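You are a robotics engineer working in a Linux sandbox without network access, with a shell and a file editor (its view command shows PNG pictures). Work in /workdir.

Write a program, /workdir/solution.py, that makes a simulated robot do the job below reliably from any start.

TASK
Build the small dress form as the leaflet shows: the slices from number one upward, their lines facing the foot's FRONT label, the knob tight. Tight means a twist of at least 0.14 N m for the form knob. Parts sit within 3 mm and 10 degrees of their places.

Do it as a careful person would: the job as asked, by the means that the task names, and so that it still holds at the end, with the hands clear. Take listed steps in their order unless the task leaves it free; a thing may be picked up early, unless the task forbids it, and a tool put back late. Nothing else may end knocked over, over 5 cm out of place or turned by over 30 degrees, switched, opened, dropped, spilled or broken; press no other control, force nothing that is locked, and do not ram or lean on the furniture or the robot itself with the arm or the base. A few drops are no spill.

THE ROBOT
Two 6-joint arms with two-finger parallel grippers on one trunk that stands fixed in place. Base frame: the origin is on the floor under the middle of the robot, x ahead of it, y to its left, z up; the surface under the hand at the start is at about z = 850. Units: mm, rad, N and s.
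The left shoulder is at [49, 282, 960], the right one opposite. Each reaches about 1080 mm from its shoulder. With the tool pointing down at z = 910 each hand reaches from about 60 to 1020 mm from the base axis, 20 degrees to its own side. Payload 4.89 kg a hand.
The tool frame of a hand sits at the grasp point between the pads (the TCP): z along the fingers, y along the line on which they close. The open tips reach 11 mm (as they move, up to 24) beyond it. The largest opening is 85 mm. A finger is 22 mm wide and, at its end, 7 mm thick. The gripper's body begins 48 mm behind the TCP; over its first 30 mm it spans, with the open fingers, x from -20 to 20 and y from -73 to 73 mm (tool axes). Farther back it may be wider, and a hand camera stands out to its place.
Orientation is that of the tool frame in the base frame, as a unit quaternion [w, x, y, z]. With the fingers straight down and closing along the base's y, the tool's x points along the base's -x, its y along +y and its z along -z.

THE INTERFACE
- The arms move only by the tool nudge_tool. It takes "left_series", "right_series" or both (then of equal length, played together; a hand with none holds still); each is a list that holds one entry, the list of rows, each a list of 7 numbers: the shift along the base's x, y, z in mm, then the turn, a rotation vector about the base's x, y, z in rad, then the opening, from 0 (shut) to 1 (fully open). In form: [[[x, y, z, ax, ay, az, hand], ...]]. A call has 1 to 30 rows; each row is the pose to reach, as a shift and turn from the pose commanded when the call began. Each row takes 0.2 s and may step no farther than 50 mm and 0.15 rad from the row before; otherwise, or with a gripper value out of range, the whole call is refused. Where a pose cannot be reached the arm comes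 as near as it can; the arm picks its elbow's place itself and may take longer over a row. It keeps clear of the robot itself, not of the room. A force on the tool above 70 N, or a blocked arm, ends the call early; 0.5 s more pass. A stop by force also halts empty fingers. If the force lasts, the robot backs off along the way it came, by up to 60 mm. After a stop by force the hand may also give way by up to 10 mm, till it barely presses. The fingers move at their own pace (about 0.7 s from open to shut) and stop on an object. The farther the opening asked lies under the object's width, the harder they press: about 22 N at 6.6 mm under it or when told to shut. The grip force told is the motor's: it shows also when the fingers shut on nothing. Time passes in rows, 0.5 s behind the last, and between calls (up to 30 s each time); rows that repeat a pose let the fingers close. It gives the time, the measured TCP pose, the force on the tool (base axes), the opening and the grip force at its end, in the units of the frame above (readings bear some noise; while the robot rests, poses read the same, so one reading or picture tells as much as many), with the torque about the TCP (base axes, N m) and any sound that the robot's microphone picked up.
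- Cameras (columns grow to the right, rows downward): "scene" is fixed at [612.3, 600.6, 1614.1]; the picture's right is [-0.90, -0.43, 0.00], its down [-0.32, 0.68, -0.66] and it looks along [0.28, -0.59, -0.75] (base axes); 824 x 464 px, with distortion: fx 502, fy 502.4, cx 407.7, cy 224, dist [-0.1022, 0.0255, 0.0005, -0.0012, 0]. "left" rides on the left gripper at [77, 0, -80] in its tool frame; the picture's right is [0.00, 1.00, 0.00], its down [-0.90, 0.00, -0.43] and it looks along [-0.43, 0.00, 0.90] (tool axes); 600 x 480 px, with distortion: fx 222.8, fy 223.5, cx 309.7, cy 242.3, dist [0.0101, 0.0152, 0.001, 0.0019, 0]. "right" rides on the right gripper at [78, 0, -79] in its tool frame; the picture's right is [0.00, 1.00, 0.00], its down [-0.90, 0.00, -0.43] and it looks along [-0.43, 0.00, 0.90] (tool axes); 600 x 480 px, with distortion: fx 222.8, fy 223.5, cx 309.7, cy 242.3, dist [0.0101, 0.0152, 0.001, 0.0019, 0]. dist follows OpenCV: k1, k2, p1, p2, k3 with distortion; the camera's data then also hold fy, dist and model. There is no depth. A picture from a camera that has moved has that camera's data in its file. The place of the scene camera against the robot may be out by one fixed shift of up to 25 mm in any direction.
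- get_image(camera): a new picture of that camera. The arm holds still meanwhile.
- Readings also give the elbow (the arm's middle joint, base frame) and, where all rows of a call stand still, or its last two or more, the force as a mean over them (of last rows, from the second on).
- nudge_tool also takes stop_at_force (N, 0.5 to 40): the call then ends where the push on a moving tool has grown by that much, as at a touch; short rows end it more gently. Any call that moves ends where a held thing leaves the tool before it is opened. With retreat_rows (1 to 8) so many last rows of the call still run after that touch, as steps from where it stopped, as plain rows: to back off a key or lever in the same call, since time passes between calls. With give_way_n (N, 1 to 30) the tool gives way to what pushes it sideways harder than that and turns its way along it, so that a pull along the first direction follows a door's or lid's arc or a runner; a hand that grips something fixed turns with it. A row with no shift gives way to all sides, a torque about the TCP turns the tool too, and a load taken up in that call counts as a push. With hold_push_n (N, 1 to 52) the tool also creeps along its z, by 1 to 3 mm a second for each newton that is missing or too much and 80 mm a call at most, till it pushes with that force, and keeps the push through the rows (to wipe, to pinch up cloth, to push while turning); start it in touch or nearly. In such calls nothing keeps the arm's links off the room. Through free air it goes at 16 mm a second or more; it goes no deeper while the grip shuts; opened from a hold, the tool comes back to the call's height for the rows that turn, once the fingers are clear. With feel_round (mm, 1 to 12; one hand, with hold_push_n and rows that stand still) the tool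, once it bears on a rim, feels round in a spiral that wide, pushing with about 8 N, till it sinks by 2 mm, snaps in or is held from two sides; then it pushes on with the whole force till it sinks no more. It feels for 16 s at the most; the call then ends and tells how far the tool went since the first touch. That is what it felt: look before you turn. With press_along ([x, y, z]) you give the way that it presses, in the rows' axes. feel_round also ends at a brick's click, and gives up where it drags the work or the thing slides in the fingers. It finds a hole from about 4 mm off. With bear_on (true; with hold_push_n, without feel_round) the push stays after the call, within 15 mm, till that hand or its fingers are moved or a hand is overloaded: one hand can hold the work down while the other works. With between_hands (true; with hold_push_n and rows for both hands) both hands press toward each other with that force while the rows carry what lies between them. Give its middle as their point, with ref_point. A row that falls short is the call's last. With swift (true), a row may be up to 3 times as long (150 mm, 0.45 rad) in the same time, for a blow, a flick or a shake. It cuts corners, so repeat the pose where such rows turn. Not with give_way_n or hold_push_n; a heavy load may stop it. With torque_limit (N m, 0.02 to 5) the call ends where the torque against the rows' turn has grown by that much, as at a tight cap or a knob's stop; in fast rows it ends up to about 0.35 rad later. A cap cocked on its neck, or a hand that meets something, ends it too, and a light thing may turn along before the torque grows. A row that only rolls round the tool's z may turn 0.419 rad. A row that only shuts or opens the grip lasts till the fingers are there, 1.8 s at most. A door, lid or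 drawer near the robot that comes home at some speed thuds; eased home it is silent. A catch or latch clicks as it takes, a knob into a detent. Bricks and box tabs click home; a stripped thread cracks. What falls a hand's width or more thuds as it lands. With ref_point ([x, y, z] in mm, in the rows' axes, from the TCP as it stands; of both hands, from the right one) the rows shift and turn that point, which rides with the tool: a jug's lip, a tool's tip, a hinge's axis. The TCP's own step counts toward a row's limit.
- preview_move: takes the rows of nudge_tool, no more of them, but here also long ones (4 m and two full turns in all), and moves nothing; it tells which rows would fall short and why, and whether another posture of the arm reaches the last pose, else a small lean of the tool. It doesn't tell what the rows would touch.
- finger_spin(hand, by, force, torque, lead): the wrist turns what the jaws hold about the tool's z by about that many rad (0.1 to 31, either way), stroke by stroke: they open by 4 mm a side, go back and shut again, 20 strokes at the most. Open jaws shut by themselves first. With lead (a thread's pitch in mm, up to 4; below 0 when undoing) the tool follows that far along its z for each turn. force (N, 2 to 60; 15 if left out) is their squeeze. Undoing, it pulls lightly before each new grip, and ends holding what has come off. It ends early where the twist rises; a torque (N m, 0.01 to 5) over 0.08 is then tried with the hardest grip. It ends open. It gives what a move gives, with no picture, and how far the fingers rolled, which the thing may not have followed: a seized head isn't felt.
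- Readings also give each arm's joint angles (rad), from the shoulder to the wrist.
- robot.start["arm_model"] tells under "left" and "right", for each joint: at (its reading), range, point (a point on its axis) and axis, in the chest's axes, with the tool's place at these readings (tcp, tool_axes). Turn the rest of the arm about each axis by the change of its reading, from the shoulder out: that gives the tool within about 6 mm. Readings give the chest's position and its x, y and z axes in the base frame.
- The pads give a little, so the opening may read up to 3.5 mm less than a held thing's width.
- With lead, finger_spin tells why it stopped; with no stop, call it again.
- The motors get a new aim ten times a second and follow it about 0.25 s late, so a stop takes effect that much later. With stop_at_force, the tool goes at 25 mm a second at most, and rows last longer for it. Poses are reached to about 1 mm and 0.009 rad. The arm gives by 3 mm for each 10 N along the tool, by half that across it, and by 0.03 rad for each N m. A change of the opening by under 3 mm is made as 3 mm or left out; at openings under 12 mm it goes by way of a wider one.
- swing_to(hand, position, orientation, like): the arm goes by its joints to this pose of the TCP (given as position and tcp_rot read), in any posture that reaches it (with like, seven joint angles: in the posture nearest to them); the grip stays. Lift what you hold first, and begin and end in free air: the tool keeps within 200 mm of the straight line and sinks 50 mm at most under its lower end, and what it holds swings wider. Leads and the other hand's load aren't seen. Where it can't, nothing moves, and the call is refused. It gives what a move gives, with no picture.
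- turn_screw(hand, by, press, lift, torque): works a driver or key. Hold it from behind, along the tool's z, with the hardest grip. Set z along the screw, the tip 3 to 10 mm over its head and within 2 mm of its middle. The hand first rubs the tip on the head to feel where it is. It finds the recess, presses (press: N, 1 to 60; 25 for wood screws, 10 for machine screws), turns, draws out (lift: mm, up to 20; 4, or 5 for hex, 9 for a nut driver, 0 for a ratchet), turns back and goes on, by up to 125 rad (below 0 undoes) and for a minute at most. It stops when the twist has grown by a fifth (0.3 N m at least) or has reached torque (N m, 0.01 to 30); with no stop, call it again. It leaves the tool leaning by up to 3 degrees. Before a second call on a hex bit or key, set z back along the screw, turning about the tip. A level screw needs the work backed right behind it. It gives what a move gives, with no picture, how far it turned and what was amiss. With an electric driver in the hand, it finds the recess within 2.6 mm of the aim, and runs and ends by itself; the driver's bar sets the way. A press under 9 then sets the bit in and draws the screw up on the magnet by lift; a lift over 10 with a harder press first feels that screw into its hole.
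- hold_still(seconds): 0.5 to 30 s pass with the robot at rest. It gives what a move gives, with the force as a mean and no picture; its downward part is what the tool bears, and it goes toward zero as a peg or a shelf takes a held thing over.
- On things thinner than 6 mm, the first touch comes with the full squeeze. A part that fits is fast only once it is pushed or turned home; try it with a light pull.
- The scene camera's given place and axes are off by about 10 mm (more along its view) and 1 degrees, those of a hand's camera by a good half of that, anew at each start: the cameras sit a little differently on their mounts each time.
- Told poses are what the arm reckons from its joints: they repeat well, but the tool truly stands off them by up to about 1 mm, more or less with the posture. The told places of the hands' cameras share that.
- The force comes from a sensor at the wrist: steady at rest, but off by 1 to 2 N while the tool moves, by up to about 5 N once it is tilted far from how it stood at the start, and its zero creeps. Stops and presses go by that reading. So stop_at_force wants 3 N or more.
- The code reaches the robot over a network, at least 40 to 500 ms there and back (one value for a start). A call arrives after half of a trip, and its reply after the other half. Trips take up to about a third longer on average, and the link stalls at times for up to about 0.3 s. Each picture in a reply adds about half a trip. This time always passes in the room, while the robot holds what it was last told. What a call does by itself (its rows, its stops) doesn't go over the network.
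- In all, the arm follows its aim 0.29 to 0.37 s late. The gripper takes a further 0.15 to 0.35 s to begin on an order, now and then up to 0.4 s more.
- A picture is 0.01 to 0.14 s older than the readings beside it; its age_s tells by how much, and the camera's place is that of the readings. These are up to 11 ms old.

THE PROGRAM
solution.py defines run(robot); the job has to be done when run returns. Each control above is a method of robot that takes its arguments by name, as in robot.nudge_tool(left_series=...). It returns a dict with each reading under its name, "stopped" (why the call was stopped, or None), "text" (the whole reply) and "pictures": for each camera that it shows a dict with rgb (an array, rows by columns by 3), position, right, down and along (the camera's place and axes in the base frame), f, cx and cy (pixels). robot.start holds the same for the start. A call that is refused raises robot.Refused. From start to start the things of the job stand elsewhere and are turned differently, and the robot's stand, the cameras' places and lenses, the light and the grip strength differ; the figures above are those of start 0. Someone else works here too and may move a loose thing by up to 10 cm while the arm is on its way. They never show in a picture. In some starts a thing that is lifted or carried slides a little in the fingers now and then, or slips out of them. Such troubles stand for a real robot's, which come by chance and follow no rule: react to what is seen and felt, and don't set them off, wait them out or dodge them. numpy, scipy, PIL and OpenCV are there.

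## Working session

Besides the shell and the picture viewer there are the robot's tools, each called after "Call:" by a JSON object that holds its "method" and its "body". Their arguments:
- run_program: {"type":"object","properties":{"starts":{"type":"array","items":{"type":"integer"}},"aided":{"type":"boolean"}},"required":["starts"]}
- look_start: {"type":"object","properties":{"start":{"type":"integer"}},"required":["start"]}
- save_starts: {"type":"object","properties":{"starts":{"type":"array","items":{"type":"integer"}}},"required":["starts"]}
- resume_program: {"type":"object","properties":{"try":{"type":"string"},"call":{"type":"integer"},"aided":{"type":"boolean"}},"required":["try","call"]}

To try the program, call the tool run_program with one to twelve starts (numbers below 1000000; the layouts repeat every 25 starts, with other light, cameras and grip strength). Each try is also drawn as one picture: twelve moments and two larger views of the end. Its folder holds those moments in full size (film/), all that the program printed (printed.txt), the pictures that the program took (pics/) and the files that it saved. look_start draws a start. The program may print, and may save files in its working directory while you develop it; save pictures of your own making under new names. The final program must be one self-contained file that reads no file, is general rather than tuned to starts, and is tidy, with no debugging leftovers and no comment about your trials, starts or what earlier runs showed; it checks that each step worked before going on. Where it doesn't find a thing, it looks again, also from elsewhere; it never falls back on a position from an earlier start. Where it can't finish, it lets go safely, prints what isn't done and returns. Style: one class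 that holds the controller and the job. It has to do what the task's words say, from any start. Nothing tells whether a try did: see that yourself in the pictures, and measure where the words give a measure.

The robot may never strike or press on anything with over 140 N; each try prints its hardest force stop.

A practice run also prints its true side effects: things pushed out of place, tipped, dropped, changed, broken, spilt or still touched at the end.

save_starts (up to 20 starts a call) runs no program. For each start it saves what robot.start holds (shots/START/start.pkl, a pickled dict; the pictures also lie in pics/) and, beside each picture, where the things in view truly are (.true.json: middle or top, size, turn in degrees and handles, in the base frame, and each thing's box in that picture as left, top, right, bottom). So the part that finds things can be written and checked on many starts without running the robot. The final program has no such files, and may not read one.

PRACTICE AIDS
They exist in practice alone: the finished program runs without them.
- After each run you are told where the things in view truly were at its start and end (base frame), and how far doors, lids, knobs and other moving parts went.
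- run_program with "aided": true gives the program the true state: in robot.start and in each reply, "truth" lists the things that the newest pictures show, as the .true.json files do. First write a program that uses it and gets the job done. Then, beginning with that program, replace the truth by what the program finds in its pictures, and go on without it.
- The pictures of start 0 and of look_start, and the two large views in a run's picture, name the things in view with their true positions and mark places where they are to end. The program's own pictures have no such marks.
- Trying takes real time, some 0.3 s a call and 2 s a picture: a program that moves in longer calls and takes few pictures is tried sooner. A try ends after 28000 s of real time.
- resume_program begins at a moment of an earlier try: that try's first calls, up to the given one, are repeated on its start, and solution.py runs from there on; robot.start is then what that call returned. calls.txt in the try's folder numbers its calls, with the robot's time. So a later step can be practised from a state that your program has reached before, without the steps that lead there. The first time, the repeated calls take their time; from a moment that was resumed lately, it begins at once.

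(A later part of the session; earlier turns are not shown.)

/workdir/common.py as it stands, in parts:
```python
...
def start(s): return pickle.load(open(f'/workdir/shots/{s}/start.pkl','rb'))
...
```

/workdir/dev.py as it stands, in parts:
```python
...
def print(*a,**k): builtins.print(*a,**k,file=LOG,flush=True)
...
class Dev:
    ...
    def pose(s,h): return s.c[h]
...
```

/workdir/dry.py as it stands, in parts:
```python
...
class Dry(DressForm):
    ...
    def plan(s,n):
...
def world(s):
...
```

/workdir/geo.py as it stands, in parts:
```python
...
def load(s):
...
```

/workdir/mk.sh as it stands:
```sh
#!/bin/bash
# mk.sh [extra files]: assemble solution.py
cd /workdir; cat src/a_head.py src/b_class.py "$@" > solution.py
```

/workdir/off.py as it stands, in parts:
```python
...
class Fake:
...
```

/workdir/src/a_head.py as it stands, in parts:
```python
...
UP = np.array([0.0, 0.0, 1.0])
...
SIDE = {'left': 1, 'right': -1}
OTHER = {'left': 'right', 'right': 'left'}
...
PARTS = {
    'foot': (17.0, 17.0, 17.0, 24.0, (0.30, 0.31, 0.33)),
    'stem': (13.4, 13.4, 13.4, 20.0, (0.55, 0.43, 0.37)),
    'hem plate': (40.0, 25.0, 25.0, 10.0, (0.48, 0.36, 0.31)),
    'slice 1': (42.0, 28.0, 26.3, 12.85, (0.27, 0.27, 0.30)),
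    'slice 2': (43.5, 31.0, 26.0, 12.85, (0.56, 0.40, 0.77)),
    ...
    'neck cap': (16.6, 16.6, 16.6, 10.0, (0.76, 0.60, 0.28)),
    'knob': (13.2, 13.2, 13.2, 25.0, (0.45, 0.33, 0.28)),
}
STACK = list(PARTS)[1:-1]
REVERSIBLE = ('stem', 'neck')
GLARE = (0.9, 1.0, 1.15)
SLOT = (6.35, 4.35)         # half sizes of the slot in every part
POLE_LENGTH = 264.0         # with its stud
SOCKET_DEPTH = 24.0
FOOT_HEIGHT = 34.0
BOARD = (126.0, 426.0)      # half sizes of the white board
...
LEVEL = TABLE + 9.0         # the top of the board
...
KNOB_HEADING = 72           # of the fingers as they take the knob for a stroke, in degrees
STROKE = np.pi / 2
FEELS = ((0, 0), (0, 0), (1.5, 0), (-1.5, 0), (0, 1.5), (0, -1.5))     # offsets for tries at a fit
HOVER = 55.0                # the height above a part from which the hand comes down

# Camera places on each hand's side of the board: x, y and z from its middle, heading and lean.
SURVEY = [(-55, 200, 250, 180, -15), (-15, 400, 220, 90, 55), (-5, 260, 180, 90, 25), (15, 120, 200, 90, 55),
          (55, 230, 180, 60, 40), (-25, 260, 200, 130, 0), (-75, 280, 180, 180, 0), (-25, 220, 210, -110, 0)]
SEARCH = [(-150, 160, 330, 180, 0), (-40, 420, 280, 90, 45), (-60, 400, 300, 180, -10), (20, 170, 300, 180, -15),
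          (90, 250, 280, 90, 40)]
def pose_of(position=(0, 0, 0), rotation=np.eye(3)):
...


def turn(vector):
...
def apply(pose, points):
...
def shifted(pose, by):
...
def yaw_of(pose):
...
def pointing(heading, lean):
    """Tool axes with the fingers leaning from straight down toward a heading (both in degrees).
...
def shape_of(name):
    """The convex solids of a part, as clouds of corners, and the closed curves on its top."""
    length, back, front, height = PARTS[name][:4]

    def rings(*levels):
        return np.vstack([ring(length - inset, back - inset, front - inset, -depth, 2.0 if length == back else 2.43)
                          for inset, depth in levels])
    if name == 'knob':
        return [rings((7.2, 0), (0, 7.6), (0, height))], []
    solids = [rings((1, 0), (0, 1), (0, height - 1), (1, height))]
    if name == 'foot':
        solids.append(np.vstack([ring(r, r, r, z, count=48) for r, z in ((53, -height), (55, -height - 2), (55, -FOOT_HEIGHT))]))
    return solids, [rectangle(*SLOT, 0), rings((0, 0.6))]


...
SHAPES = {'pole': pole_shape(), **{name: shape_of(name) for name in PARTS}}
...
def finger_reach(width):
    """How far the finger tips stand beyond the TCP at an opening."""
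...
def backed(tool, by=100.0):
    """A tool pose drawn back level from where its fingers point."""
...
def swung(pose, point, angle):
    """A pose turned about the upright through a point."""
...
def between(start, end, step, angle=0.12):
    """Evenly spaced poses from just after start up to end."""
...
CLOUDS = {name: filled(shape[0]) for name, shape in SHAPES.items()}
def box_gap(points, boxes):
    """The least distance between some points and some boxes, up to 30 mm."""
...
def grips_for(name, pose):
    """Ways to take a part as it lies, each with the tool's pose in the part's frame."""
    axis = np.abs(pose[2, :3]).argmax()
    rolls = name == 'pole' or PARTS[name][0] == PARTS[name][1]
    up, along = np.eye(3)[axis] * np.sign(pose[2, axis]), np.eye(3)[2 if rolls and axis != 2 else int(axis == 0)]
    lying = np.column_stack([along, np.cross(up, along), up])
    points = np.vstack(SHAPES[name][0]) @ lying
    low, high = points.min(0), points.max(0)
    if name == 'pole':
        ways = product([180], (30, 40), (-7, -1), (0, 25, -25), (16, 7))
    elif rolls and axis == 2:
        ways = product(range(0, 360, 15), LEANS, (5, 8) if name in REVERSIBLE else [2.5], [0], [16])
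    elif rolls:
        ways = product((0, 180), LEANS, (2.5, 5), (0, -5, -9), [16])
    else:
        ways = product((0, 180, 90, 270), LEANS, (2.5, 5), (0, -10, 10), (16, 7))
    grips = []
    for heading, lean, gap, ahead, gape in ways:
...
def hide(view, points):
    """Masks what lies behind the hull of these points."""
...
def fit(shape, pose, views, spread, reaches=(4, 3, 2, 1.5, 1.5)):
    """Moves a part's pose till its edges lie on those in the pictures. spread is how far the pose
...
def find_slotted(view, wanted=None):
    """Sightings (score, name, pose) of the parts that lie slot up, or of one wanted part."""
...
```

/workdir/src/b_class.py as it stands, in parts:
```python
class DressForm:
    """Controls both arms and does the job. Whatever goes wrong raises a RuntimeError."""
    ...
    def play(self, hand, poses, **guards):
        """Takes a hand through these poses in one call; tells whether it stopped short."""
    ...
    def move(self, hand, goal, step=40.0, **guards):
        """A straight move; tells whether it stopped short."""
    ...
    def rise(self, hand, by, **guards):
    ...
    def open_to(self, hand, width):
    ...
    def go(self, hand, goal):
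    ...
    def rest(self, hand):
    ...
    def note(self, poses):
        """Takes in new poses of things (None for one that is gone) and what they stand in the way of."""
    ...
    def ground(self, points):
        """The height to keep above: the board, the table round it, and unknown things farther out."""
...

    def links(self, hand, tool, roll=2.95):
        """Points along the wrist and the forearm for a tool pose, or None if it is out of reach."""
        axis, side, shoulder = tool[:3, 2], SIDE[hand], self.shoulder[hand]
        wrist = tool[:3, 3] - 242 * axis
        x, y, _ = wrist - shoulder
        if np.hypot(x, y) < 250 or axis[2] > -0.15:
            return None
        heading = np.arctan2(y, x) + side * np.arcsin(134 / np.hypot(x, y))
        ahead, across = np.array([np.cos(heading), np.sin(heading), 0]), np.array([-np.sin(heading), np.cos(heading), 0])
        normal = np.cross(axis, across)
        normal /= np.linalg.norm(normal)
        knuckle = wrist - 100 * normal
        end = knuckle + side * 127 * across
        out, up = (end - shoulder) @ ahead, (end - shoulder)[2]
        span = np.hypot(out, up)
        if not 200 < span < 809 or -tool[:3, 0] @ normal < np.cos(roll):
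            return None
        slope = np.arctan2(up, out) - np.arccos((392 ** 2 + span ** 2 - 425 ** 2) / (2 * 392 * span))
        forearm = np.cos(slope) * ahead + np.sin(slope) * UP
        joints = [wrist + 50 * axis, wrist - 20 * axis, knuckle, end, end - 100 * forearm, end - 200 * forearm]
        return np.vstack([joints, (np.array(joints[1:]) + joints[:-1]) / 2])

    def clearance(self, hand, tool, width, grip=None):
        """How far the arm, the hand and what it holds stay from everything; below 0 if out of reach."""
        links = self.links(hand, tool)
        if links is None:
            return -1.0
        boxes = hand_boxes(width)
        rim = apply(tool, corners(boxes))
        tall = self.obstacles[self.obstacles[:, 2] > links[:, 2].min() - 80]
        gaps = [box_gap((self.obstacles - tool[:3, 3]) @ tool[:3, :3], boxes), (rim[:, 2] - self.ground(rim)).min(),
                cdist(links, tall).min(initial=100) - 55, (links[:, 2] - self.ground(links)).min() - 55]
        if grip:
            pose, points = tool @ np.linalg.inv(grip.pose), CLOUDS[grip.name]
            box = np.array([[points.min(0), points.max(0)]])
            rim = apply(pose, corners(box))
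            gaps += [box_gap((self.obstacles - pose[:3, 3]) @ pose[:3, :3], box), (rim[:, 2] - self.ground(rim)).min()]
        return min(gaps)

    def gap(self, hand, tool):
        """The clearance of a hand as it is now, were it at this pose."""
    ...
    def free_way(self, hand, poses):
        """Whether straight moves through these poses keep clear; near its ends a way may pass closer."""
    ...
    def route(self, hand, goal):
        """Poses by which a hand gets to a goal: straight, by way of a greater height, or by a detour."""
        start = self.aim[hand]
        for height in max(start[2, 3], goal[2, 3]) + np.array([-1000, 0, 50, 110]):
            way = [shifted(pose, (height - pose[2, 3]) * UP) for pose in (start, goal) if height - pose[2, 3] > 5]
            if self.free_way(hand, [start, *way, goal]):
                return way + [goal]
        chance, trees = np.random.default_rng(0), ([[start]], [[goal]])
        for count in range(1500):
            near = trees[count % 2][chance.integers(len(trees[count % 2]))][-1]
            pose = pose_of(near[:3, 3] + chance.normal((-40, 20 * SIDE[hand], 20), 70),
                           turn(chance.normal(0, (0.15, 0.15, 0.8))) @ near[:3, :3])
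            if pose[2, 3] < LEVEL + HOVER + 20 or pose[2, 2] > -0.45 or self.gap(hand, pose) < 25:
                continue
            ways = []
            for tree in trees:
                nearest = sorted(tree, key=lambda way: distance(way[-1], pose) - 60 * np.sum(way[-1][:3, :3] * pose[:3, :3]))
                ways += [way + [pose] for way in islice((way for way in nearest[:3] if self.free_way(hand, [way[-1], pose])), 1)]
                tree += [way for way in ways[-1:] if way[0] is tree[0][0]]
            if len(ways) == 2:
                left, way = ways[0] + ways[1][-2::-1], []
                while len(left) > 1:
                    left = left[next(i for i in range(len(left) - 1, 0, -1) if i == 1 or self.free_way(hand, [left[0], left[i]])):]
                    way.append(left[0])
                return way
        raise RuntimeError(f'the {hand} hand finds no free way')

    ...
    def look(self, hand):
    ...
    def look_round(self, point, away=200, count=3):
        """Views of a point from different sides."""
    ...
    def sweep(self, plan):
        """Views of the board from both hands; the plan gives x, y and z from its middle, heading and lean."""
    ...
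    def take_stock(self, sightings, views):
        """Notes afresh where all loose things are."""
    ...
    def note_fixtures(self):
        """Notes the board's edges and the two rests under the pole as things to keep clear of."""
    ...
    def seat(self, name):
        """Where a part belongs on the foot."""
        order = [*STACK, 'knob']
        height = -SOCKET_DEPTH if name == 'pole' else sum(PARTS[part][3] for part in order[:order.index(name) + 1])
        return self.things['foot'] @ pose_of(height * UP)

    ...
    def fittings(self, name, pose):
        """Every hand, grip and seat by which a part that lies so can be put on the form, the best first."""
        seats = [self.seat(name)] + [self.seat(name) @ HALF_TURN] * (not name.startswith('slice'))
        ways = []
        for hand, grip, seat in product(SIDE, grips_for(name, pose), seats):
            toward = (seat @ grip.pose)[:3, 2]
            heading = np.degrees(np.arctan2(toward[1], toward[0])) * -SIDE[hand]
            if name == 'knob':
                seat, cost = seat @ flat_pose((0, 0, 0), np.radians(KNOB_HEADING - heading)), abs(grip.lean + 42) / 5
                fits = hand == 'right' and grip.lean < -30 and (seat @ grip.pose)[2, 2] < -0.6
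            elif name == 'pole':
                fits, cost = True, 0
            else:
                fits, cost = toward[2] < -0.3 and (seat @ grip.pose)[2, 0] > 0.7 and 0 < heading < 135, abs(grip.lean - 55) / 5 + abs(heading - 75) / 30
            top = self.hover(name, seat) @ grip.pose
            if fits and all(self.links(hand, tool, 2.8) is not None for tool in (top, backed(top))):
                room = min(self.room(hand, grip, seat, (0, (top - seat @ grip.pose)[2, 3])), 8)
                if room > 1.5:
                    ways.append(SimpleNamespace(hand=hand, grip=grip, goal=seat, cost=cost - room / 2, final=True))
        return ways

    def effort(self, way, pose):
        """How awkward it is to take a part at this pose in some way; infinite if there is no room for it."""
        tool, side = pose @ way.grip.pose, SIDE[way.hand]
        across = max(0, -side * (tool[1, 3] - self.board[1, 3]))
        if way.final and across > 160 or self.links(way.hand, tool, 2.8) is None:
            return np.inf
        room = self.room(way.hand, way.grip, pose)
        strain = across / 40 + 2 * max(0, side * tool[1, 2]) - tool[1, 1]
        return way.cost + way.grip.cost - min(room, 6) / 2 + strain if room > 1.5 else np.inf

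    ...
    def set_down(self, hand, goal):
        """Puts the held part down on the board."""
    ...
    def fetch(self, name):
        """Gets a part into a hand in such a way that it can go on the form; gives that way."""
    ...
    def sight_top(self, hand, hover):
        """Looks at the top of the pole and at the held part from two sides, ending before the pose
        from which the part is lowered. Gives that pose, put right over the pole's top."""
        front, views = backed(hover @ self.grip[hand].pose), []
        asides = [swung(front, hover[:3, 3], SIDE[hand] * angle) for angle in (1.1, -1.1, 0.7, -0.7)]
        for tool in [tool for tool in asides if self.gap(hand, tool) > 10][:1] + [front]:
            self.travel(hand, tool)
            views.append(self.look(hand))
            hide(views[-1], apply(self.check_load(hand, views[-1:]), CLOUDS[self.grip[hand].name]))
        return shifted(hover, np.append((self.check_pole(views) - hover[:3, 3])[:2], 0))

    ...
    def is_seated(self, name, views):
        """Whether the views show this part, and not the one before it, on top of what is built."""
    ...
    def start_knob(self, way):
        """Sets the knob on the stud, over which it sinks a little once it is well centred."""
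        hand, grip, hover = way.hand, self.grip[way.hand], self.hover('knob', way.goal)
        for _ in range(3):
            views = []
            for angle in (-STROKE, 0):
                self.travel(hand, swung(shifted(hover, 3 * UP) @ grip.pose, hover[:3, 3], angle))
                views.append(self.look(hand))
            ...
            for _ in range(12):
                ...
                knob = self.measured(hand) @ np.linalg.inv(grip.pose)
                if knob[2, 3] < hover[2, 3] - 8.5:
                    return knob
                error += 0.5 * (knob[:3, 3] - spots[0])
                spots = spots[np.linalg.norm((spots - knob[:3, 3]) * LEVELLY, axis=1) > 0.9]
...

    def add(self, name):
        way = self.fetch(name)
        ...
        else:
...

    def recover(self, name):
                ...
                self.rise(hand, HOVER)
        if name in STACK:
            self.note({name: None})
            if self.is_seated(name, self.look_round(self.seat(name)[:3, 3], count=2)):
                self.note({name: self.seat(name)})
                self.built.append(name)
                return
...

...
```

View /workdir/pics/a.png

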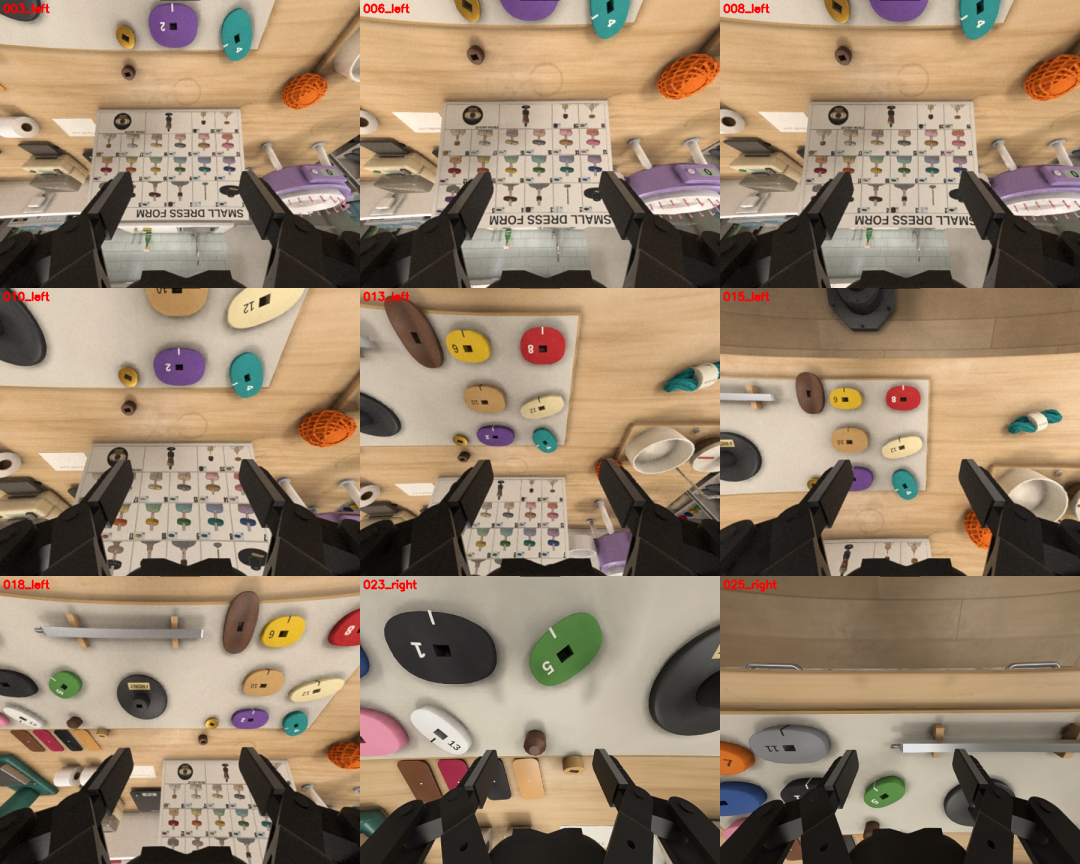

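```bash
cd /workdir && python3 -c "
import cv2,numpy as np
im=cv2.imread('runs/004_start1/pics/010_left.png')[250:480,130:480][::-1,::-1]
a=cv2.resize(im,None,fx=4,fy=4,interpolation=cv2.INTER_LANCZOS4)
cv2.imwrite('pics/a.png',a)"
```

```text
(no output)
```

View /workdir/pics/a.png

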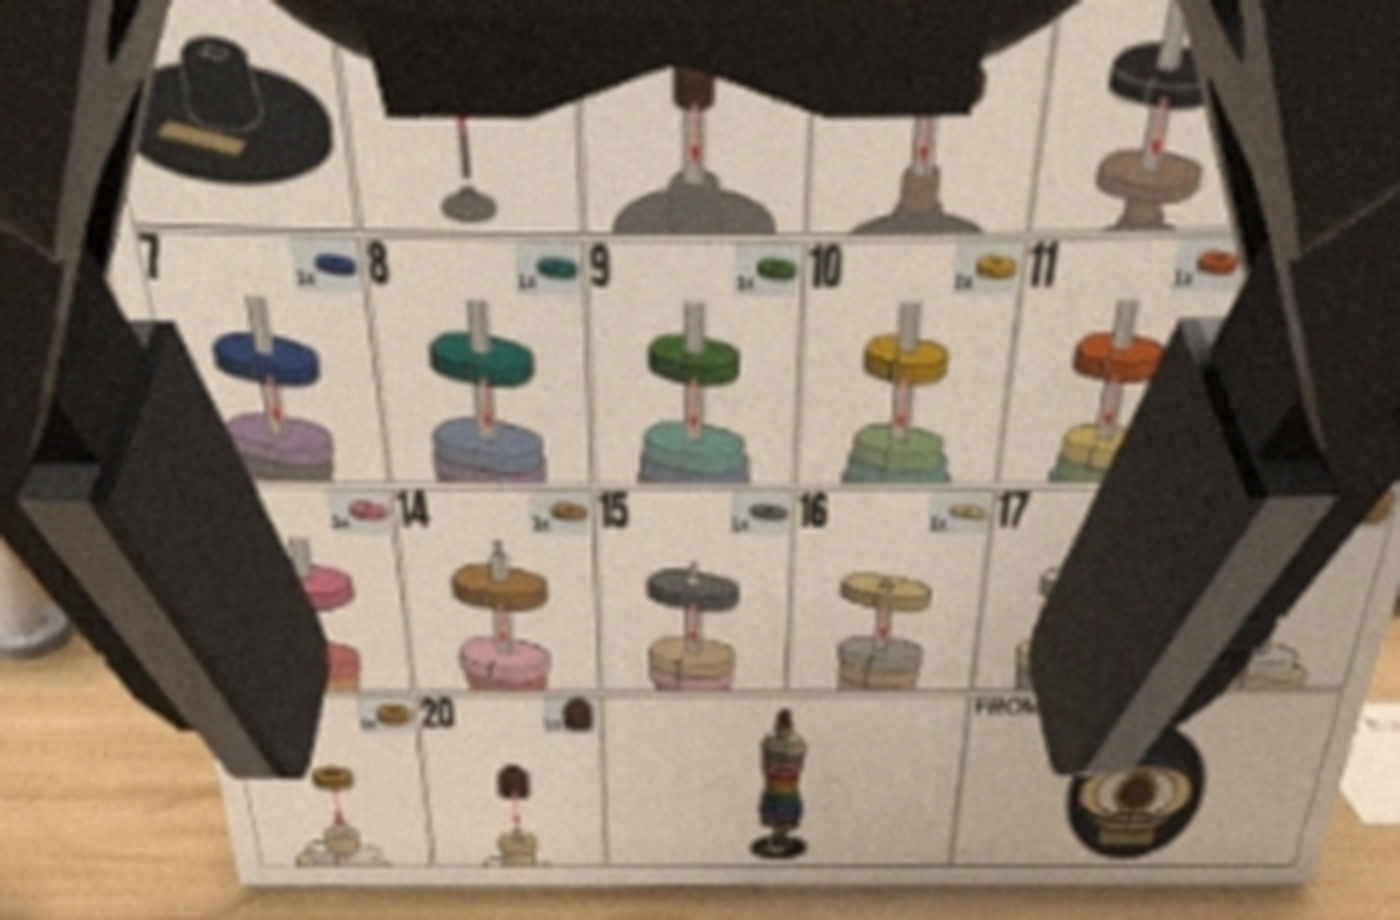

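```bash
cd /workdir && cat dry.py; cat > t24.py <<'E'
from off import *
st=pickle.load(open('runs/023_start0/state_596.pkl','rb')); d=object.__new__(DressForm); vars(d).update(st); d.note({})
d.reading={'left_width':34,'right_width':85}
way=d.plan('neck cap'); d.grip['left']=way.grip; d.note({'neck cap':None})
hover=d.hover('neck cap',way.goal); front=backed(hover@way.grip.pose)
for ang in (1.1,-1.1,.7,-.7):
    a=swung(front,hover[:3,3],ang); print(ang,a[:3,3],a[:3,2],round(d.gap('left',a)),d.free_way('left',[a,front]),[round(d.gap('left',p)) for p in between(a,front,14,.08)])
print(front[:3,2])
E
python3 t24.py
```

```text
from off import *
from multiprocessing import Pool
import traceback
cv2.setNumThreads(1)
D=pickle.load(open('det.pkl','rb'))
S.fit=lambda shape,pose,*a,**k:(pose,1.0); S.facing=lambda *a:1; S.scan=lambda sh,poses,*a:poses[0]; S.hide=lambda *a:None; S.likeness=lambda n,p,v:p[2,3]
class Dry(DressForm):
    def measured(s,h): return s.aim[h] if hasattr(s,'aim') else DressForm.measured(s,h)
    def play(s,h,poses,**g):
        for p in poses:
            if s.links(h,p) is None: s.log.append(f'REACH {h} {p[:3,3].round()}'); break
        s.aim[h]=poses[-1]; s.reading=dict(s.reading,stopped=None); s.reading[h+'_width']=max(s.opening[h],s.w); s.calls+=1; return False
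    def route(s,h,g):
        try:
            t=time.time(); w=DressForm.route(s,h,g); t=time.time()-t
            if t>1 or len(w)>4: s.log.append(f'(route {len(w)} {t:.0f}s)')
            return w
        except RuntimeError:
            f=lambda p:f'{p[:3,3].round()} hd{np.degrees(np.arctan2(p[0,1],-p[1,1])):.0f} ln{np.degrees(np.arctan2(p[2,0],-p[2,2])):.0f} c{s.clearance(h,p,s.opening[h],s.grip[h]):.1f}'
            s.log.append(f'<{s.built[-1:]} {f(s.aim[h])} -> {f(g)}>'); raise
    def look(s,h): return SimpleNamespace(hand=h,tool=s.aim[h])
    def plan(s,n):
        t=time.time(); w=DressForm.plan(s,n); s.w=w.grip.width; t=time.time()-t
        tool=w.goal@w.grip.pose
        s.log.append(f"{w.grip.name.replace('slice ','s')}:{w.hand[0]}{w.grip.lean}"+('n' if w.grip.opening-w.grip.width<10 else '')+('' if w.final else '>')+(f'[{t:.0f}s]' if t>2 else '')); return w
def world(s):
    T=tr(s); c=np.array(T['pole']['centre'],float); F=c+[126,6,0]; W={'foot':flat_pose((F[0],F[1],893),-np.pi/2)}
    R=turn((np.pi/2,0,0)); W['pole']=pose_of(c-132*R[:,2],R)
    for n,t in T.items():
        if n in PARTS and n!='foot': W[n]=flat_pose(np.array(t['centre'])+[0,0,PARTS[n][3]/2],np.radians(t['yaw']))
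    rng=np.random.default_rng(s)
    for n,p in (('neck',(140,-120,866)),('neck cap',(140,30,858)),('knob',(53,-170,885))):
        if n not in W: W[n]=flat_pose((F[0]+p[0],F[1]+p[1],p[2]),rng.uniform(0,6))
    if s in D:
        for n in ('neck','neck cap','knob','stem'): W[n]=levelled(n,D[s][0][n])
    if s==11: W['hem plate']=pose_of((686,406,868),turn((0,0,-1.45))@turn((0,-0.22,0)))
    return W,F
def one(s):
    d=Dry(Fake(start(s))); d.log=[]; d.calls=0; d.w=0; W,F=world(s); t0=time.time()
    try:
        d.board=pose_of((F[0]-35,F[1],859)); d.note(W); d.note_fixtures()
        n=len(d.sweep(SURVEY)); d.log.append(f'views{n}')
        for name in ['pole',*STACK,'knob']: d.add(name) if name!='knob' else d.fetch(name)
        d.grip={h:None for h in SIDE}
        n=len(d.sweep(SEARCH)); d.log.append(f'views{n}')
    except Exception as e: d.log.append('FAIL '+(str(e) if isinstance(e,RuntimeError) else traceback.format_exc())+' @'+' '.join(f.name for f in traceback.extract_tb(e.__traceback__)))
    return f'{s} {time.time()-t0:.0f}s {d.calls}c '+' '.join(x for x in d.log if not (x[0]=='s' and x.endswith('55') and (x[-3]=='l')==(x[1]=='t' or int(x[1:x.index(":")])%2==0)))
if __name__=='__main__':
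    for r in Pool(2).imap(one,[int(a) for a in sys.argv[1:]] or range(25)): print(r,flush=True)
1.1 [ 745.91  -61.12 1163.72] [ 0.81 -0.14 -0.57] 30 False [-1, -1, -1, -1, -1, -1, 30, 30, 30, 30, 30, 30, 30, 30]
-1.1 [ 934.06   -2.7  1163.72] [-0.59 -0.57 -0.57] -1 False [-1, -1, -1, -1, -1, -1, -1, -1, -1, 30, 30, 30, 30, 30]
0.7 [ 761.78  -20.17 1163.72] [ 0.69 -0.44 -0.57] -1 True [30, 30, 30, 30, 30, 30, 30, 30, 30]
-0.7 [ 897.79   22.06 1163.72] [-0.32 -0.75 -0.57] -1 False [-1, -1, -1, -1, 30, 30, 30, 30, 30]
[ 0.24 -0.78 -0.57]
```

```bash
cd /workdir && python3 - <<'E'
a=open('src/a_head.py').read()
a=a.replace("'knob': (13.2, 13.2, 13.2, 25.0,","'knob': (13.0, 13.0, 13.0, 25.0,")
a=a.replace("return [rings((7.2, 0), (0, 7.6), (0, height))], []","return [rings((7, 0), (0, 7), (0, height - 1), (1, height))], []")
a=a.replace("STACK = list(PARTS)[1:-1]\n","STACK = list(PARTS)[1:-1]\nORDER = ['pole', *STACK, 'knob']\n")
a=a.replace("POLE_LENGTH = 264.0         # with its stud\n","POLE_LENGTH = 264.0         # with its stud\nSTUD = 10.5\n")
a=a.replace("STROKE = np.pi / 2\n","STROKE = np.pi / 2\nPITCH = 1.0                 # of the stud's thread\nTWIST = 0.25                # at which the knob counts as tight, in N m\n")
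a=a.replace("(30, 40), (-7, -1), (0, 25, -25)","(30, 40), (-7, -1, 2.5), (0, 25, -25)")
open('src/a_head.py','w').write(a)
b=open('src/b_class.py').read()
b=b.replace("""            gaps += [box_gap((self.obstacles - pose[:3, 3]) @ pose[:3, :3], box), (rim[:, 2] - self.ground(rim)).min()]
""","""            over_table = (rim.mean(0) - self.board[:3, 3]) @ self.board[:3, 0] + BOARD[0] + 45
            gaps += [box_gap((self.obstacles - pose[:3, 3]) @ pose[:3, :3], box), (rim[:, 2] - self.ground(rim)).min(), over_table]
""")
b=b.replace("""        order = [*STACK, 'knob']
        height = -SOCKET_DEPTH if name == 'pole' else sum(PARTS[part][3] for part in order[:order.index(name) + 1])
""","""        if name in STACK:
            height = sum(PARTS[part][3] for part in STACK[:STACK.index(name) + 1])
        else:
            height = (POLE_LENGTH - STUD + PARTS[name][3] if name == 'knob' else 0) - SOCKET_DEPTH
""")
b=b.replace("""for angle in (1.1, -1.1, 0.7, -0.7)]
        for tool in [tool for tool in asides if self.gap(hand, tool) > 10][:1] + [front]:
""","""for angle in (1.1, -1.1, 0.8, -0.8, 0.55, -0.55, 0.35, -0.35)]
        for tool in [*islice((tool for tool in asides if self.gap(hand, tool) > 10 and self.free_way(hand, [tool, front])), 1), front]:
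""")
b=b.replace("""                if knob[2, 3] < hover[2, 3] - 8.5:
                    return knob
""","""                if knob[2, 3] < hover[2, 3] - 8.5:
                    return
""")
i=b.index("    def add(self, name):")
b=b[:i]+'''    def steady(self, hand):
        """Presses shut fingers on the foot's plate, so that the form can't turn with the knob.
        Gives the pose to which the hand can draw back."""
        tip = pose_of(self.things['foot'][:3, 3] + (0, SIDE[hand] * 39, 9 - SOCKET_DEPTH), pointing(-SIDE[hand] * 90, 55))
        tool = tip @ pose_of(-finger_reach(0) * UP)
        clear = shifted(backed(tool, 50), 25 * UP)
        self.opening[hand] = 0
        self.go(hand, clear)
        self.move(hand, shifted(tool, 8 * UP))
        if not self.rise(hand, -16, step=1, stop_at_force=5):
            raise RuntimeError('the fingers missed the foot')
        self.rise(hand, -3)
        return clear

    def screw_down(self, hand, seat):
        """Turns the knob stroke by stroke; tells whether its twist stopped two strokes running."""
        grip, self.grip[hand] = self.grip[hand], None
        tool, axis, stops = seat @ grip.pose, seat[:3, 3], 0
        height = self.aim[hand][2, 3] - tool[2, 3]
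        for _ in range(45):
            start, self.opening[hand] = shifted(tool, height * UP), 0
            stopped = self.play(hand, [swung(start, axis, -angle) for angle in np.linspace(0, STROKE, 30)], torque_limit=TWIST)
            stops, held = (stops + 1) * stopped, self.reading[hand + '_width'] > grip.width - 5
            self.open_to(hand, grip.opening)
            if stops == 2 or not held:
                return held
            height = max(height - PITCH * STROKE / (2 * np.pi), -1)
            angles = np.linspace(yaw_of(start @ np.linalg.inv(self.aim[hand])), 0, 14)
            self.play(hand, [swung(shifted(tool, height * UP), axis, -angle) for angle in [*angles, 0]])
        return False

    def tighten(self, way):
        """Screws the knob onto the stud while the other hand holds the foot."""
        hand = way.hand
        self.start_knob(way)
        clear = self.steady(OTHER[hand])
        tight = self.screw_down(hand, way.goal)
        knob, share = fit(SHAPES['knob'], way.goal, [self.look(hand)], (1, 1, 3, 0.004, 0.004, 0.01), (6, 4, 3, 2, 1.5))
        self.move(hand, self.aim[hand] @ pose_of((0, 0, -60)))
        self.rise(OTHER[hand], 10)
        self.move(OTHER[hand], clear)
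        if share < 0.4 or not tight or knob[2, 3] > way.goal[2, 3] + 2.5:
            raise RuntimeError('the knob is not tight on its seat')
        self.note({'knob': way.goal})

    def add(self, name):
        {'pole': self.insert_pole, 'knob': self.tighten}.get(name, self.thread)(self.fetch(name))
        self.built.append(name)

    def free_hands(self):
        """Puts back what the hands hold and lifts them from the table."""
        for hand in SIDE:
            if self.grip[hand]:
                self.set_down(hand, self.grip[hand].source)
            elif self.aim[hand][2, 3] < LEVEL + HOVER:
                self.rise(hand, HOVER, stop_at_force=6)

    def recover(self, name):
        """After a mishap with this part: frees the hands and looks again where everything is."""
        self.free_hands()
        if name in STACK:
            self.note({name: None})
            if self.is_seated(name, self.look_round(self.seat(name)[:3, 3], count=2)):
                self.note({name: self.seat(name)})
                self.built.append(name)
                return
        views = self.sweep(SURVEY + SEARCH[:1])
        for view, part in product(views, self.built):
            hide(view, apply(self.things[part], CLOUDS[part]))
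        self.take_stock([sighting for view in views for sighting in find_slotted(view)], views)

    def attempt(self, step, *arguments):
        """Runs a step; tells whether it went through."""
        try:
            step(*arguments)
        except (RuntimeError, self.robot.Refused) as mishap:
            print(mishap)
            return False
        return True

    def build(self):
        mishaps = 0 if any(self.attempt(self.survey) for _ in range(2)) else TRIES
        while len(self.built) < len(ORDER) and mishaps < TRIES:
            name = ORDER[len(self.built)]
            if not self.attempt(self.add, name):
                self.attempt(self.recover, name)
            mishaps = 0 if name in self.built else mishaps + 1
        self.attempt(self.free_hands)
        for hand in SIDE:
            self.attempt(self.go, hand, self.rest(hand))
        missing = ORDER[len(self.built):]
        print('not done: ' + ', '.join(missing) if missing else 'the dress form is built')


def run(robot):
    DressForm(robot).build()
'''
open('src/b_class.py','w').write(b)
a=open('src/a_head.py').read()
a=a.replace("HOVER = 55.0 ","TRIES = 4                   # for each part\nHOVER = 55.0 ")
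open('src/a_head.py','w').write(a)
d=open('dry.py').read()
d=d.replace("d.add(name) if name!='knob' else d.fetch(name)","d.add(name)").replace("        d.grip={h:None for h in SIDE}\n","        [d.go(h,d.rest(h)) for h in SIDE]\n")
d=d.replace("s.calls+=1; return False","s.calls+=1; return 'torque_limit' in g or sys._getframe(4).f_code.co_name=='steady'")
open('dry.py','w').write(d)
E
./mk.sh; OMP_NUM_THREADS=1 timeout 570 python3 dry.py
```

```text
0 17s 349c views16 pole:r30 (route 4 1s) (route 3 3s) hem plate:l48n s4:l0> s6:l25> neck:r55 (route 4 3s) neck cap:l55 knob:r-42 FAIL the left arm was held up @one add tighten steady go
1 11s 343c views16 pole:r30 hem plate:l48n (route 3 2s) s5:r48 s12:l25> s13:r0> neck:r55 neck cap:l55 knob:r-42 FAIL the left arm was held up @one add tighten steady go
2 15s 344c views16 pole:r30 (route 2 2s) hem plate:r55 s4:l48 (route 3 1s) s8:l48 s11:r25> s12:l48 s13:r25> neck:r55 neck cap:l55 knob:r-42 FAIL the left arm was held up @one add tighten steady go
3 14s 359c views16 pole:r30 stem:l25> hem plate:r55 (route 3 1s) s5:r25>[2s] s7:r48 neck:r25> neck:r55 neck cap:l55 knob:r-42 FAIL the left arm was held up @one add tighten steady go
4 12s 333c views16 pole:r30 stem:l0> hem plate:l55 (route 3 3s) neck:r55 neck cap:l55 knob:r-42 FAIL the left arm was held up @one add tighten steady go
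5 16s 346c views16 pole:r30 (route 4 1s) hem plate:l55 s5:r0> s6:l55n (route 2 2s) (route 2 2s) s13:r0> neck:r55 neck cap:l55 knob:r-42 FAIL the left arm was held up @one add tighten steady go
6 16s 341c views16 pole:r30 (route 3 1s) hem plate:l55 (route 3 1s) (route 3 1s) neck:r25> neck:r55 neck cap:l48 (route 3 3s) knob:r-42 FAIL the left arm was held up @one add tighten steady go
7 12s 354c views16 pole:r30 hem plate:l55 s1:r0> s1:l55 s2:l0> s5:r25> s12:l48 neck:r48 neck cap:l55 knob:r-42 FAIL the left arm was held up @one add tighten steady go
8 20s 389c views16 pole:r30 hem plate:l55n (route 3 6s) s2:l25> s2:r55 s4:l25> s4:r55 s8:l25> s8:l60 REACH left [ 856. -118. 1162.] s9:r48 s10:l60 REACH left [ 855. -120. 1161.] s11:r48 s12:l0> s12:l60 s13:r0> neck:r55 neck cap:r40> (route 5 1s) neck cap:l55 knob:r-42 FAIL the left arm was held up @one add tighten steady go
9 27s 356c views16 pole:r30 hem plate:r55 (route 3 7s) s1:r0> s5:l55 (route 3 9s) s10:l25> s13:r0> neck:r48 neck cap:l55 knob:r-42 FAIL the left arm was held up @one add tighten steady go
10 16s 348c views16 pole:r30 hem plate:r55 (route 3 2s) s5:r25>[2s] s10:l48 (route 3 1s) neck:r25> neck:r55 neck cap:l55 knob:r-42 FAIL the left arm was held up @one add tighten steady go
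11 14s 351c views16 pole:r30 (route 3 1s) hem plate:l55 s8:l25> s9:r48 s11:r48 neck:r25> neck:r55 neck cap:l55 knob:r-42 FAIL the left arm was held up @one add tighten steady go
12 13s 365c views16 pole:r30 stem:l25> hem plate:r55 s2:l25> s13:r0> neck:r55 neck cap:l25> neck cap:l55 knob:r-42 FAIL the left arm was held up @one add tighten steady go
13 9s 332c views16 pole:r30 hem plate:l55 s8:l48 REACH left [ 856.  -29. 1164.] s13:r0> neck:r55 neck cap:l55 knob:r-42 FAIL the left arm was held up @one add tighten steady go
14 14s 356c views16 pole:r30 stem:l-35> hem plate:l55 (route 3 3s) s4:l0> s8:l25> neck:r55 neck cap:r55 knob:r-42 FAIL the left arm was held up @one add tighten steady go
15 12s 328c views16 pole:r30 (route 3 2s) hem plate:l55 s13:r48 neck:r55 neck cap:l55 knob:r-42 FAIL the left arm was held up @one add tighten steady go
16 14s 357c views16 pole:r30 hem plate:l55 s5:r25>[2s] s12:l48 s13:r25> neck:r55 neck cap:l25> neck cap:l55 knob:r-42 FAIL the left arm was held up @one add tighten steady go
17 12s 352c views16 pole:r30 stem:l40> (route 3 1s) hem plate:l55 s2:l0> s4:l0> s7:r48 neck:r48 neck cap:l55 knob:r-42 FAIL the left arm was held up @one add tighten steady go
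18 13s 367c views16 pole:r30 stem:l-25> hem plate:r55 s1:r0> s5:r25> neck:r-25> neck:r55 neck cap:r55 knob:r-42 FAIL the left arm was held up @one add tighten steady go
19 12s 361c views16 pole:r30 hem plate:l55 s2:l25n> s5:r0> s10:l25n> s13:r0> neck:r55 neck cap:l55 knob:r-42 FAIL the left arm was held up @one add tighten steady go
20 15s 338c views16 pole:r40 stem:r55 (route 4 4s) hem plate:l55 neck:r55 neck cap:l25> (route 4 2s) neck cap:l55 knob:r-42 FAIL the left arm was held up @one add tighten steady go
21 12s 347c views16 pole:r30 hem plate:l48 s5:r25> neck:r55 neck cap:l25> neck cap:l55 knob:r-42 FAIL the left arm was held up @one add tighten steady go
22 11s 43c views16 pole:r30 stem:r55 (route 4 4s) <['pole'] [856.  52. 942.] hd99 ln55 c18.2 -> [ 807. -190. 1167.] hd91 ln55 c30.0> FAIL the right hand finds no free way @one add thread sight_top travel go route route
23 10s 331c views16 pole:r30 stem:l-25> hem plate:l55n (route 3 2s) neck:r55 neck cap:l55 knob:r-42 FAIL the left arm was held up @one add tighten steady go
24 13s 335c views16 pole:r30 hem plate:l55 (route 3 2s) s13:r0> neck:r48 (route 3 2s) neck cap:l55 knob:r-42 FAIL the left arm was held up @one add tighten steady go
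```

```bash
cd /workdir && python3 - <<'E'
b=open('src/b_class.py').read()
b=b.replace("""            over_table = (rim.mean(0) - self.board[:3, 3]) @ self.board[:3, 0] + BOARD[0] + 45
""","").replace("(rim[:, 2] - self.ground(rim)).min(), over_table]","(rim[:, 2] - self.ground(rim)).min()]")
b=b.replace("""            if pose[2, 3] < LEVEL + HOVER + 20 or pose[2, 2] > -0.45 or self.gap(hand, pose) < 25:
""","""            off_table = self.grip[hand] and count < 700 and pose[0, 3] < self.board[0, 3] - BOARD[0] - 20
            if off_table or pose[2, 3] < LEVEL + HOVER + 20 or pose[2, 2] > -0.45 or self.gap(hand, pose) < 25:
""").replace("for count in range(1500):","for count in range(2000):")
b=b.replace("for tool in (top, backed(top))):","for tool in (top, backed(top, 50), backed(top))):")
open('src/b_class.py','w').write(b)
d=open('dry.py').read()
d=d.replace("or sys._getframe(4).f_code.co_name=='steady'","or (g.get('stop_at_force')==5 and s.opening[h]==0 and not s.grip[h])")
d=d.replace("f'REACH {h} {p[:3,3].round()}'","f'REACH {h} {p[:3,3].round()} {p[:3,2]} '+' '.join(f.name for f in traceback.extract_stack()[-7:-3])")
open('dry.py','w').write(d)
E
./mk.sh; OMP_NUM_THREADS=1 timeout 570 python3 dry.py 8 13 22 0
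```

```text
8 20s 415c views16 pole:r30 hem plate:l55n (route 3 5s) s2:l25> s2:r55 s4:l25> s4:r55 s8:l25> s8:l60 REACH left [ 856. -118. 1162.] [ 0.   -0.87 -0.5 ] worker one add thread s9:r48 s10:l60 REACH left [ 855. -120. 1161.] [ 0.   -0.87 -0.5 ] worker one add thread s11:r48 s12:l0> s12:l60 s13:r0> neck:r55 neck cap:r40> (route 5 1s) neck cap:l55 knob:r-42 views9
13 10s 356c views16 pole:r30 hem plate:l55 s8:l48 REACH left [ 856.  -29. 1164.] [ 0.   -0.74 -0.67] worker one add thread s13:r0> neck:r55 neck cap:l55 knob:r-42 views8
22 17s 43c views16 pole:r30 stem:r55 (route 4 4s) <['pole'] [856.  52. 942.] hd99 ln55 c18.2 -> [ 807. -190. 1167.] hd91 ln55 c30.0> FAIL the right hand finds no free way @one add thread sight_top travel go route route
0 21s 374c views16 pole:r30 (route 4 1s) (route 3 6s) hem plate:l48n s4:l0> s6:l25>[2s] neck:r55 (route 3 3s) neck cap:l55 knob:r-42 views9
```

```bash
cd /workdir && cat > t25.py <<'E'
from dry import *
d=Dry(Fake(start(22))); d.log=[]; d.calls=0; d.w=0; W,F=world(22)
d.board=pose_of((F[0]-35,F[1],859)); d.note(W); d.note_fixtures(); d.add('pole'); print(F)
w=d.fetch('stem'); a=d.aim['right']; print(a[:3,3],d.links('right',a).round())
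print([round(d.gap('right',shifted(a,h*UP))) for h in range(0,400,25)])
print([round(d.gap('right',shifted(a,(-h,0,0)))) for h in range(0,200,25)])
print([round(d.gap('right',shifted(a,(0,-h,320)))) for h in range(0,300,25)])
E
python3 t25.py
```

```text
[805. -80. 875.]
[855.52  52.43 941.53] [[ 880. -103. 1052.]
 [ 889. -160. 1092.]
 [ 788. -160. 1079.]
 [ 809. -285. 1079.]
 [ 713. -302. 1099.]
 [ 616. -318. 1118.]
 [ 885. -131. 1072.]
 [ 839. -160. 1085.]
 [ 799. -223. 1079.]
 [ 761. -294. 1089.]
 [ 664. -310. 1108.]]
[18, 18, 18, 19, 21, 21, 22, -1, -1, -1, -1, -1, -1, -1, -1, -1]
[18, -6, -28, -38, -28, -6, 18, 30]
[-1, -1, -1, -1, -1, -1, -1, -1, -1, -1, -1, -1]
```

```bash
cd /workdir && python3 - <<'E'
b=open('src/b_class.py').read()
b=b.replace("""                           turn(chance.normal(0, (0.15, 0.15, 0.8))) @ near[:3, :3])
""","""                           turn(chance.normal(0, (0.15, 0.15, 0.8))) @ near[:3, :3])
            if count % 5 == 0:
                pose = shifted(backed(near, chance.uniform(50, 250)), chance.uniform(0, 80) * UP)
""")
b=b.replace("if way.final and across > 160 or self.links(way.hand, tool, 2.8) is None:","if way.final and across > 90 or self.links(way.hand, tool, 0.5) is None:")
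b=b.replace("all(self.links(hand, tool, 2.8) is not None for tool in (top, backed(top, 50), backed(top))):","all(self.links(hand, tool, 1) is not None for tool in (top, backed(top))):")
b=b.replace('''    def links(self, hand, tool, roll=2.95):
        """Points along the wrist and the forearm for a tool pose, or None if it is out of reach."""''','''    def links(self, hand, tool, spare=0.0):
        """Points along the wrist and the forearm for a tool pose, or None if it is out of reach;
        spare, from 0 to 1, keeps farther from the arm's limits."""''')
b=b.replace("if not 200 < span < 809 or -tool[:3, 0] @ normal < np.cos(roll):","if not 200 < span < 809 - 8 * spare or -tool[:3, 0] @ normal < np.cos(2.95 - 0.2 * spare):")
open('src/b_class.py','w').write(b)
E
./mk.sh; OMP_NUM_THREADS=1 timeout 570 python3 dry.py | sed 's/views16 pole:r30//; s/ knob:r-42//'
```

```text
0 15s 399c  stem:l-35> hem plate:l25> hem plate:r55 s2:l60 s4:l0> s4:l60 s6:l25> s6:l60 s12:l25> s12:l60 neck:r55 (route 3 2s) neck cap:l55 views9
1 20s 379c  hem plate:l25n> hem plate:l60 s2:l60 s4:l60 (route 3 7s) s5:r48 s6:l60 (route 3 3s) s12:l25> s12:l60 s13:r0> neck:r55 neck cap:l55 views9
2 19s 361c  hem plate:r55 s4:l48 (route 3 2s) s8:l48 (route 3 7s) s12:l48 s13:r25> neck:r55 neck cap:l55 views9
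3 15s 391c  stem:l25> hem plate:l25> hem plate:l55 s5:r25>[2s] s7:r48 neck:r25> neck:r55 neck cap:l55 views10
4 10s 352c  (route 3 1s) hem plate:l55 neck:r48 neck cap:l55 views10
5 14s 372c  hem plate:l55 s5:r0> s6:l55n (route 4 2s) s13:r0> neck:r55 neck cap:l55 views8
6 18s 364c  (route 2 1s) (route 3 2s) hem plate:l55 (route 3 2s) neck:r25> neck:r55 neck cap:l48 (route 3 4s) views10
7 11s 379c  hem plate:l55 s1:r0> s1:l55 s2:l0> s5:r25> s12:l48 neck:r48 neck cap:l55 views10
8 3s 92c  hem plate:l0> hem plate:r55 FAIL the slice 2 lies where no hand can take it @one add fetch plan plan
9 14s 408c  hem plate:l25> hem plate:l55 s1:r0> s5:r0> s10:l25> s13:r0> neck:r-25> neck:r55 neck cap:l55 views8
10 14s 379c  hem plate:l25> hem plate:l55 s5:r25> s10:l48 (route 3 2s) neck:r40> neck:r55 neck cap:l55 views10
11 13s 378c  (route 3 1s) hem plate:l55 s8:l25> s9:r48 s11:r48 neck:r25> neck:r55 neck cap:l55 views10
12 15s 422c  stem:l25> hem plate:l25> hem plate:l60 s2:l25> s2:l60 s4:l25> s4:l60 s6:l60 s12:l25> s12:l60 s13:r0> neck:r55 neck cap:l25> neck cap:l55 views9
13 10s 366c  hem plate:l55 s8:l25> (route 3 1s) s13:r0> neck:r48 neck cap:l55 views8
14 16s 383c  stem:r48> hem plate:l55 (route 3 6s) s4:l0> s8:l25> neck:r55 neck cap:r55 views8
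15 13s 359c  stem:r55 (route 5 2s) hem plate:l55 (route 3 1s) s13:r48 (route 3 2s) neck:r55 neck cap:l55 views10
16 13s 372c  hem plate:l55 s5:r25>[2s] s12:l48 s13:r25> neck:r55 (route 3 2s) neck cap:l55 views10
17 12s 390c  stem:l40> hem plate:l55 s2:l0> s4:l0> s7:r0> neck:r48 neck cap:l55 views10
18 18s 412c  stem:l-25> hem plate:r55 (route 3 5s) s1:r0> s2:l60 s4:l25> s4:l60 s5:r25> s6:l60 s12:l25> s12:l60 neck:r-25> neck:r55 neck cap:r55 views9
19 11s 385c  hem plate:l55 s2:l25n> s5:r0> s10:l25n> s13:r0> neck:r55 neck cap:l48 views8
20 10s 369c views16 pole:r40 stem:l25> hem plate:l55 neck:r55 neck cap:l25> neck cap:l55 views10
21 11s 373c  hem plate:l48 s5:r25> neck:r55 neck cap:l25> neck cap:l55 views10
22 15s 366c  stem:l25> hem plate:l55 (route 3 2s) (route 3 1s) (route 3 2s) neck:r48 neck cap:l55 views10
23 9s 357c  stem:l-25> hem plate:l55n neck:r55 neck cap:l55 views9
24 12s 371c  hem plate:l55 (route 3 1s) s13:r0> neck:r25> neck:r55 neck cap:l55 views10/workdir/solution.py:187: RuntimeWarning: invalid value encountered in divide
  return shifted(tool, np.append(-by * tool[:2, 2] / np.linalg.norm(tool[:2, 2]), 0))
/workdir/solution.py:187: RuntimeWarning: invalid value encountered in divide
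  return shifted(tool, np.append(-by * tool[:2, 2] / np.linalg.norm(tool[:2, 2]), 0))
```

```bash
cd /workdir && python3 - <<'E'
b=open('src/b_class.py').read()
b=b.replace("pose = shifted(backed(near, chance.uniform(50, 250)), chance.uniform(0, 80) * UP)","pose = near @ pose_of(-chance.uniform(50, 250) * UP)")
b=b.replace("self.links(way.hand, tool, 0.5) is None:","self.links(way.hand, tool, 2.8) is None:")
b=b.replace("self.links(hand, tool, 1) is not None","self.links(hand, tool, 2.8) is not None")
b=b.replace('''    def links(self, hand, tool, spare=0.0):
        """Points along the wrist and the forearm for a tool pose, or None if it is out of reach;
        spare, from 0 to 1, keeps farther from the arm's limits."""''','''    def links(self, hand, tool, roll=2.95):
        """Points along the wrist and the forearm for a tool pose, or None if it is out of reach."""''')
b=b.replace("809 - 8 * spare or -tool[:3, 0] @ normal < np.cos(2.95 - 0.2 * spare):","809 or -tool[:3, 0] @ normal < np.cos(roll):")
open('src/b_class.py','w').write(b)
E
./mk.sh; OMP_NUM_THREADS=1 timeout 570 python3 dry.py | sed 's/views16 pole:r30//; s/ knob:r-42//; s/(route [^)]*) //g; s/worker one add//g'
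```

```text
0 16s 373c  hem plate:l48n s4:l0> s6:l25> neck:r55 neck cap:l55 views9
1 16s 370c  hem plate:l48n s5:r48 s12:l25> s13:r0> neck:r55 neck cap:l55 views9
2 19s 369c  hem plate:r55 s4:l48 s8:l48 s11:r25> s12:l48 s13:r25> neck:r55 neck cap:l55 views9
3 15s 391c  stem:l25> hem plate:l25> hem plate:l55 s5:r25>[2s] s7:r48 neck:r25> neck:r55 neck cap:l55 views10
4 17s 360c  stem:l0> hem plate:l55 neck:r55 neck cap:l55 views10
5 17s 373c  hem plate:l55 s5:r0> s6:l55n s13:r0> neck:r55 neck cap:l55 views8
6 17s 366c  hem plate:l55 neck:r25> neck:r55 neck cap:l48 views10
7 12s 379c  hem plate:l55 s1:r0> s1:l55 s2:l0> s5:r25> s12:l48 neck:r48 neck cap:l55 views10
8 5s 83c  hem plate:l55n FAIL the slice 2 lies where no hand can take it @one add fetch plan plan
9 14s 397c  hem plate:l25> hem plate:l55 s1:r0> s5:r0> s10:l25> s13:r0> neck:r48 neck cap:l55 views8
10 14s 375c  hem plate:l48n s5:r25> s10:l48 neck:r25> neck:r55 neck cap:l55 views10
11 15s 375c  hem plate:l55 s8:l25> s9:r48 s11:r48 neck:r25> neck:r55 neck cap:l55 views10
12 15s 392c  stem:l25> hem plate:l48n s2:l25> s13:r0> neck:r55 neck cap:l25> neck cap:l55 views9
13 9s 355c  hem plate:l55 s8:l48 REACH left [ 856.  -29. 1164.] [ 0.   -0.74 -0.67]  thread s13:r0> neck:r55 neck cap:l55 views8
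14 15s 380c  stem:l-35> hem plate:l55 s4:l0> s8:l25> neck:r55 neck cap:r55 views8
15 14s 354c  hem plate:l55 s13:r48 neck:r55 neck cap:l55 views10
16 16s 386c  hem plate:l55 s5:r25>[2s] s12:l48 s13:r25> neck:r55 neck cap:l25> neck cap:l55 views10
17 11s 378c  stem:l40> hem plate:l55 s2:l0> s4:l0> s7:r48 neck:r48 neck cap:l55 views10
18 17s 392c  stem:l-25> hem plate:r55 s1:r0> s5:r25> neck:r-25> neck:r55 neck cap:r55 views9
19 12s 385c  hem plate:l55 s2:l25n> s5:r0> s10:l25n> s13:r0> neck:r55 neck cap:l55 views8
20 12s 369c views16 pole:r40 stem:l25> hem plate:l55 neck:r55 neck cap:l25> neck cap:l55 views10
21 12s 373c  hem plate:l48 s5:r25> neck:r55 neck cap:l25> neck cap:l55 views10
22 14s 367c  stem:l25> hem plate:l55 neck:r48 neck cap:l55 views10
23 12s 357c  stem:l-25> hem plate:l55n neck:r55 neck cap:l55 views9
24 13s 361c  hem plate:l55 s13:r0> neck:r48 neck cap:l55 views10
```

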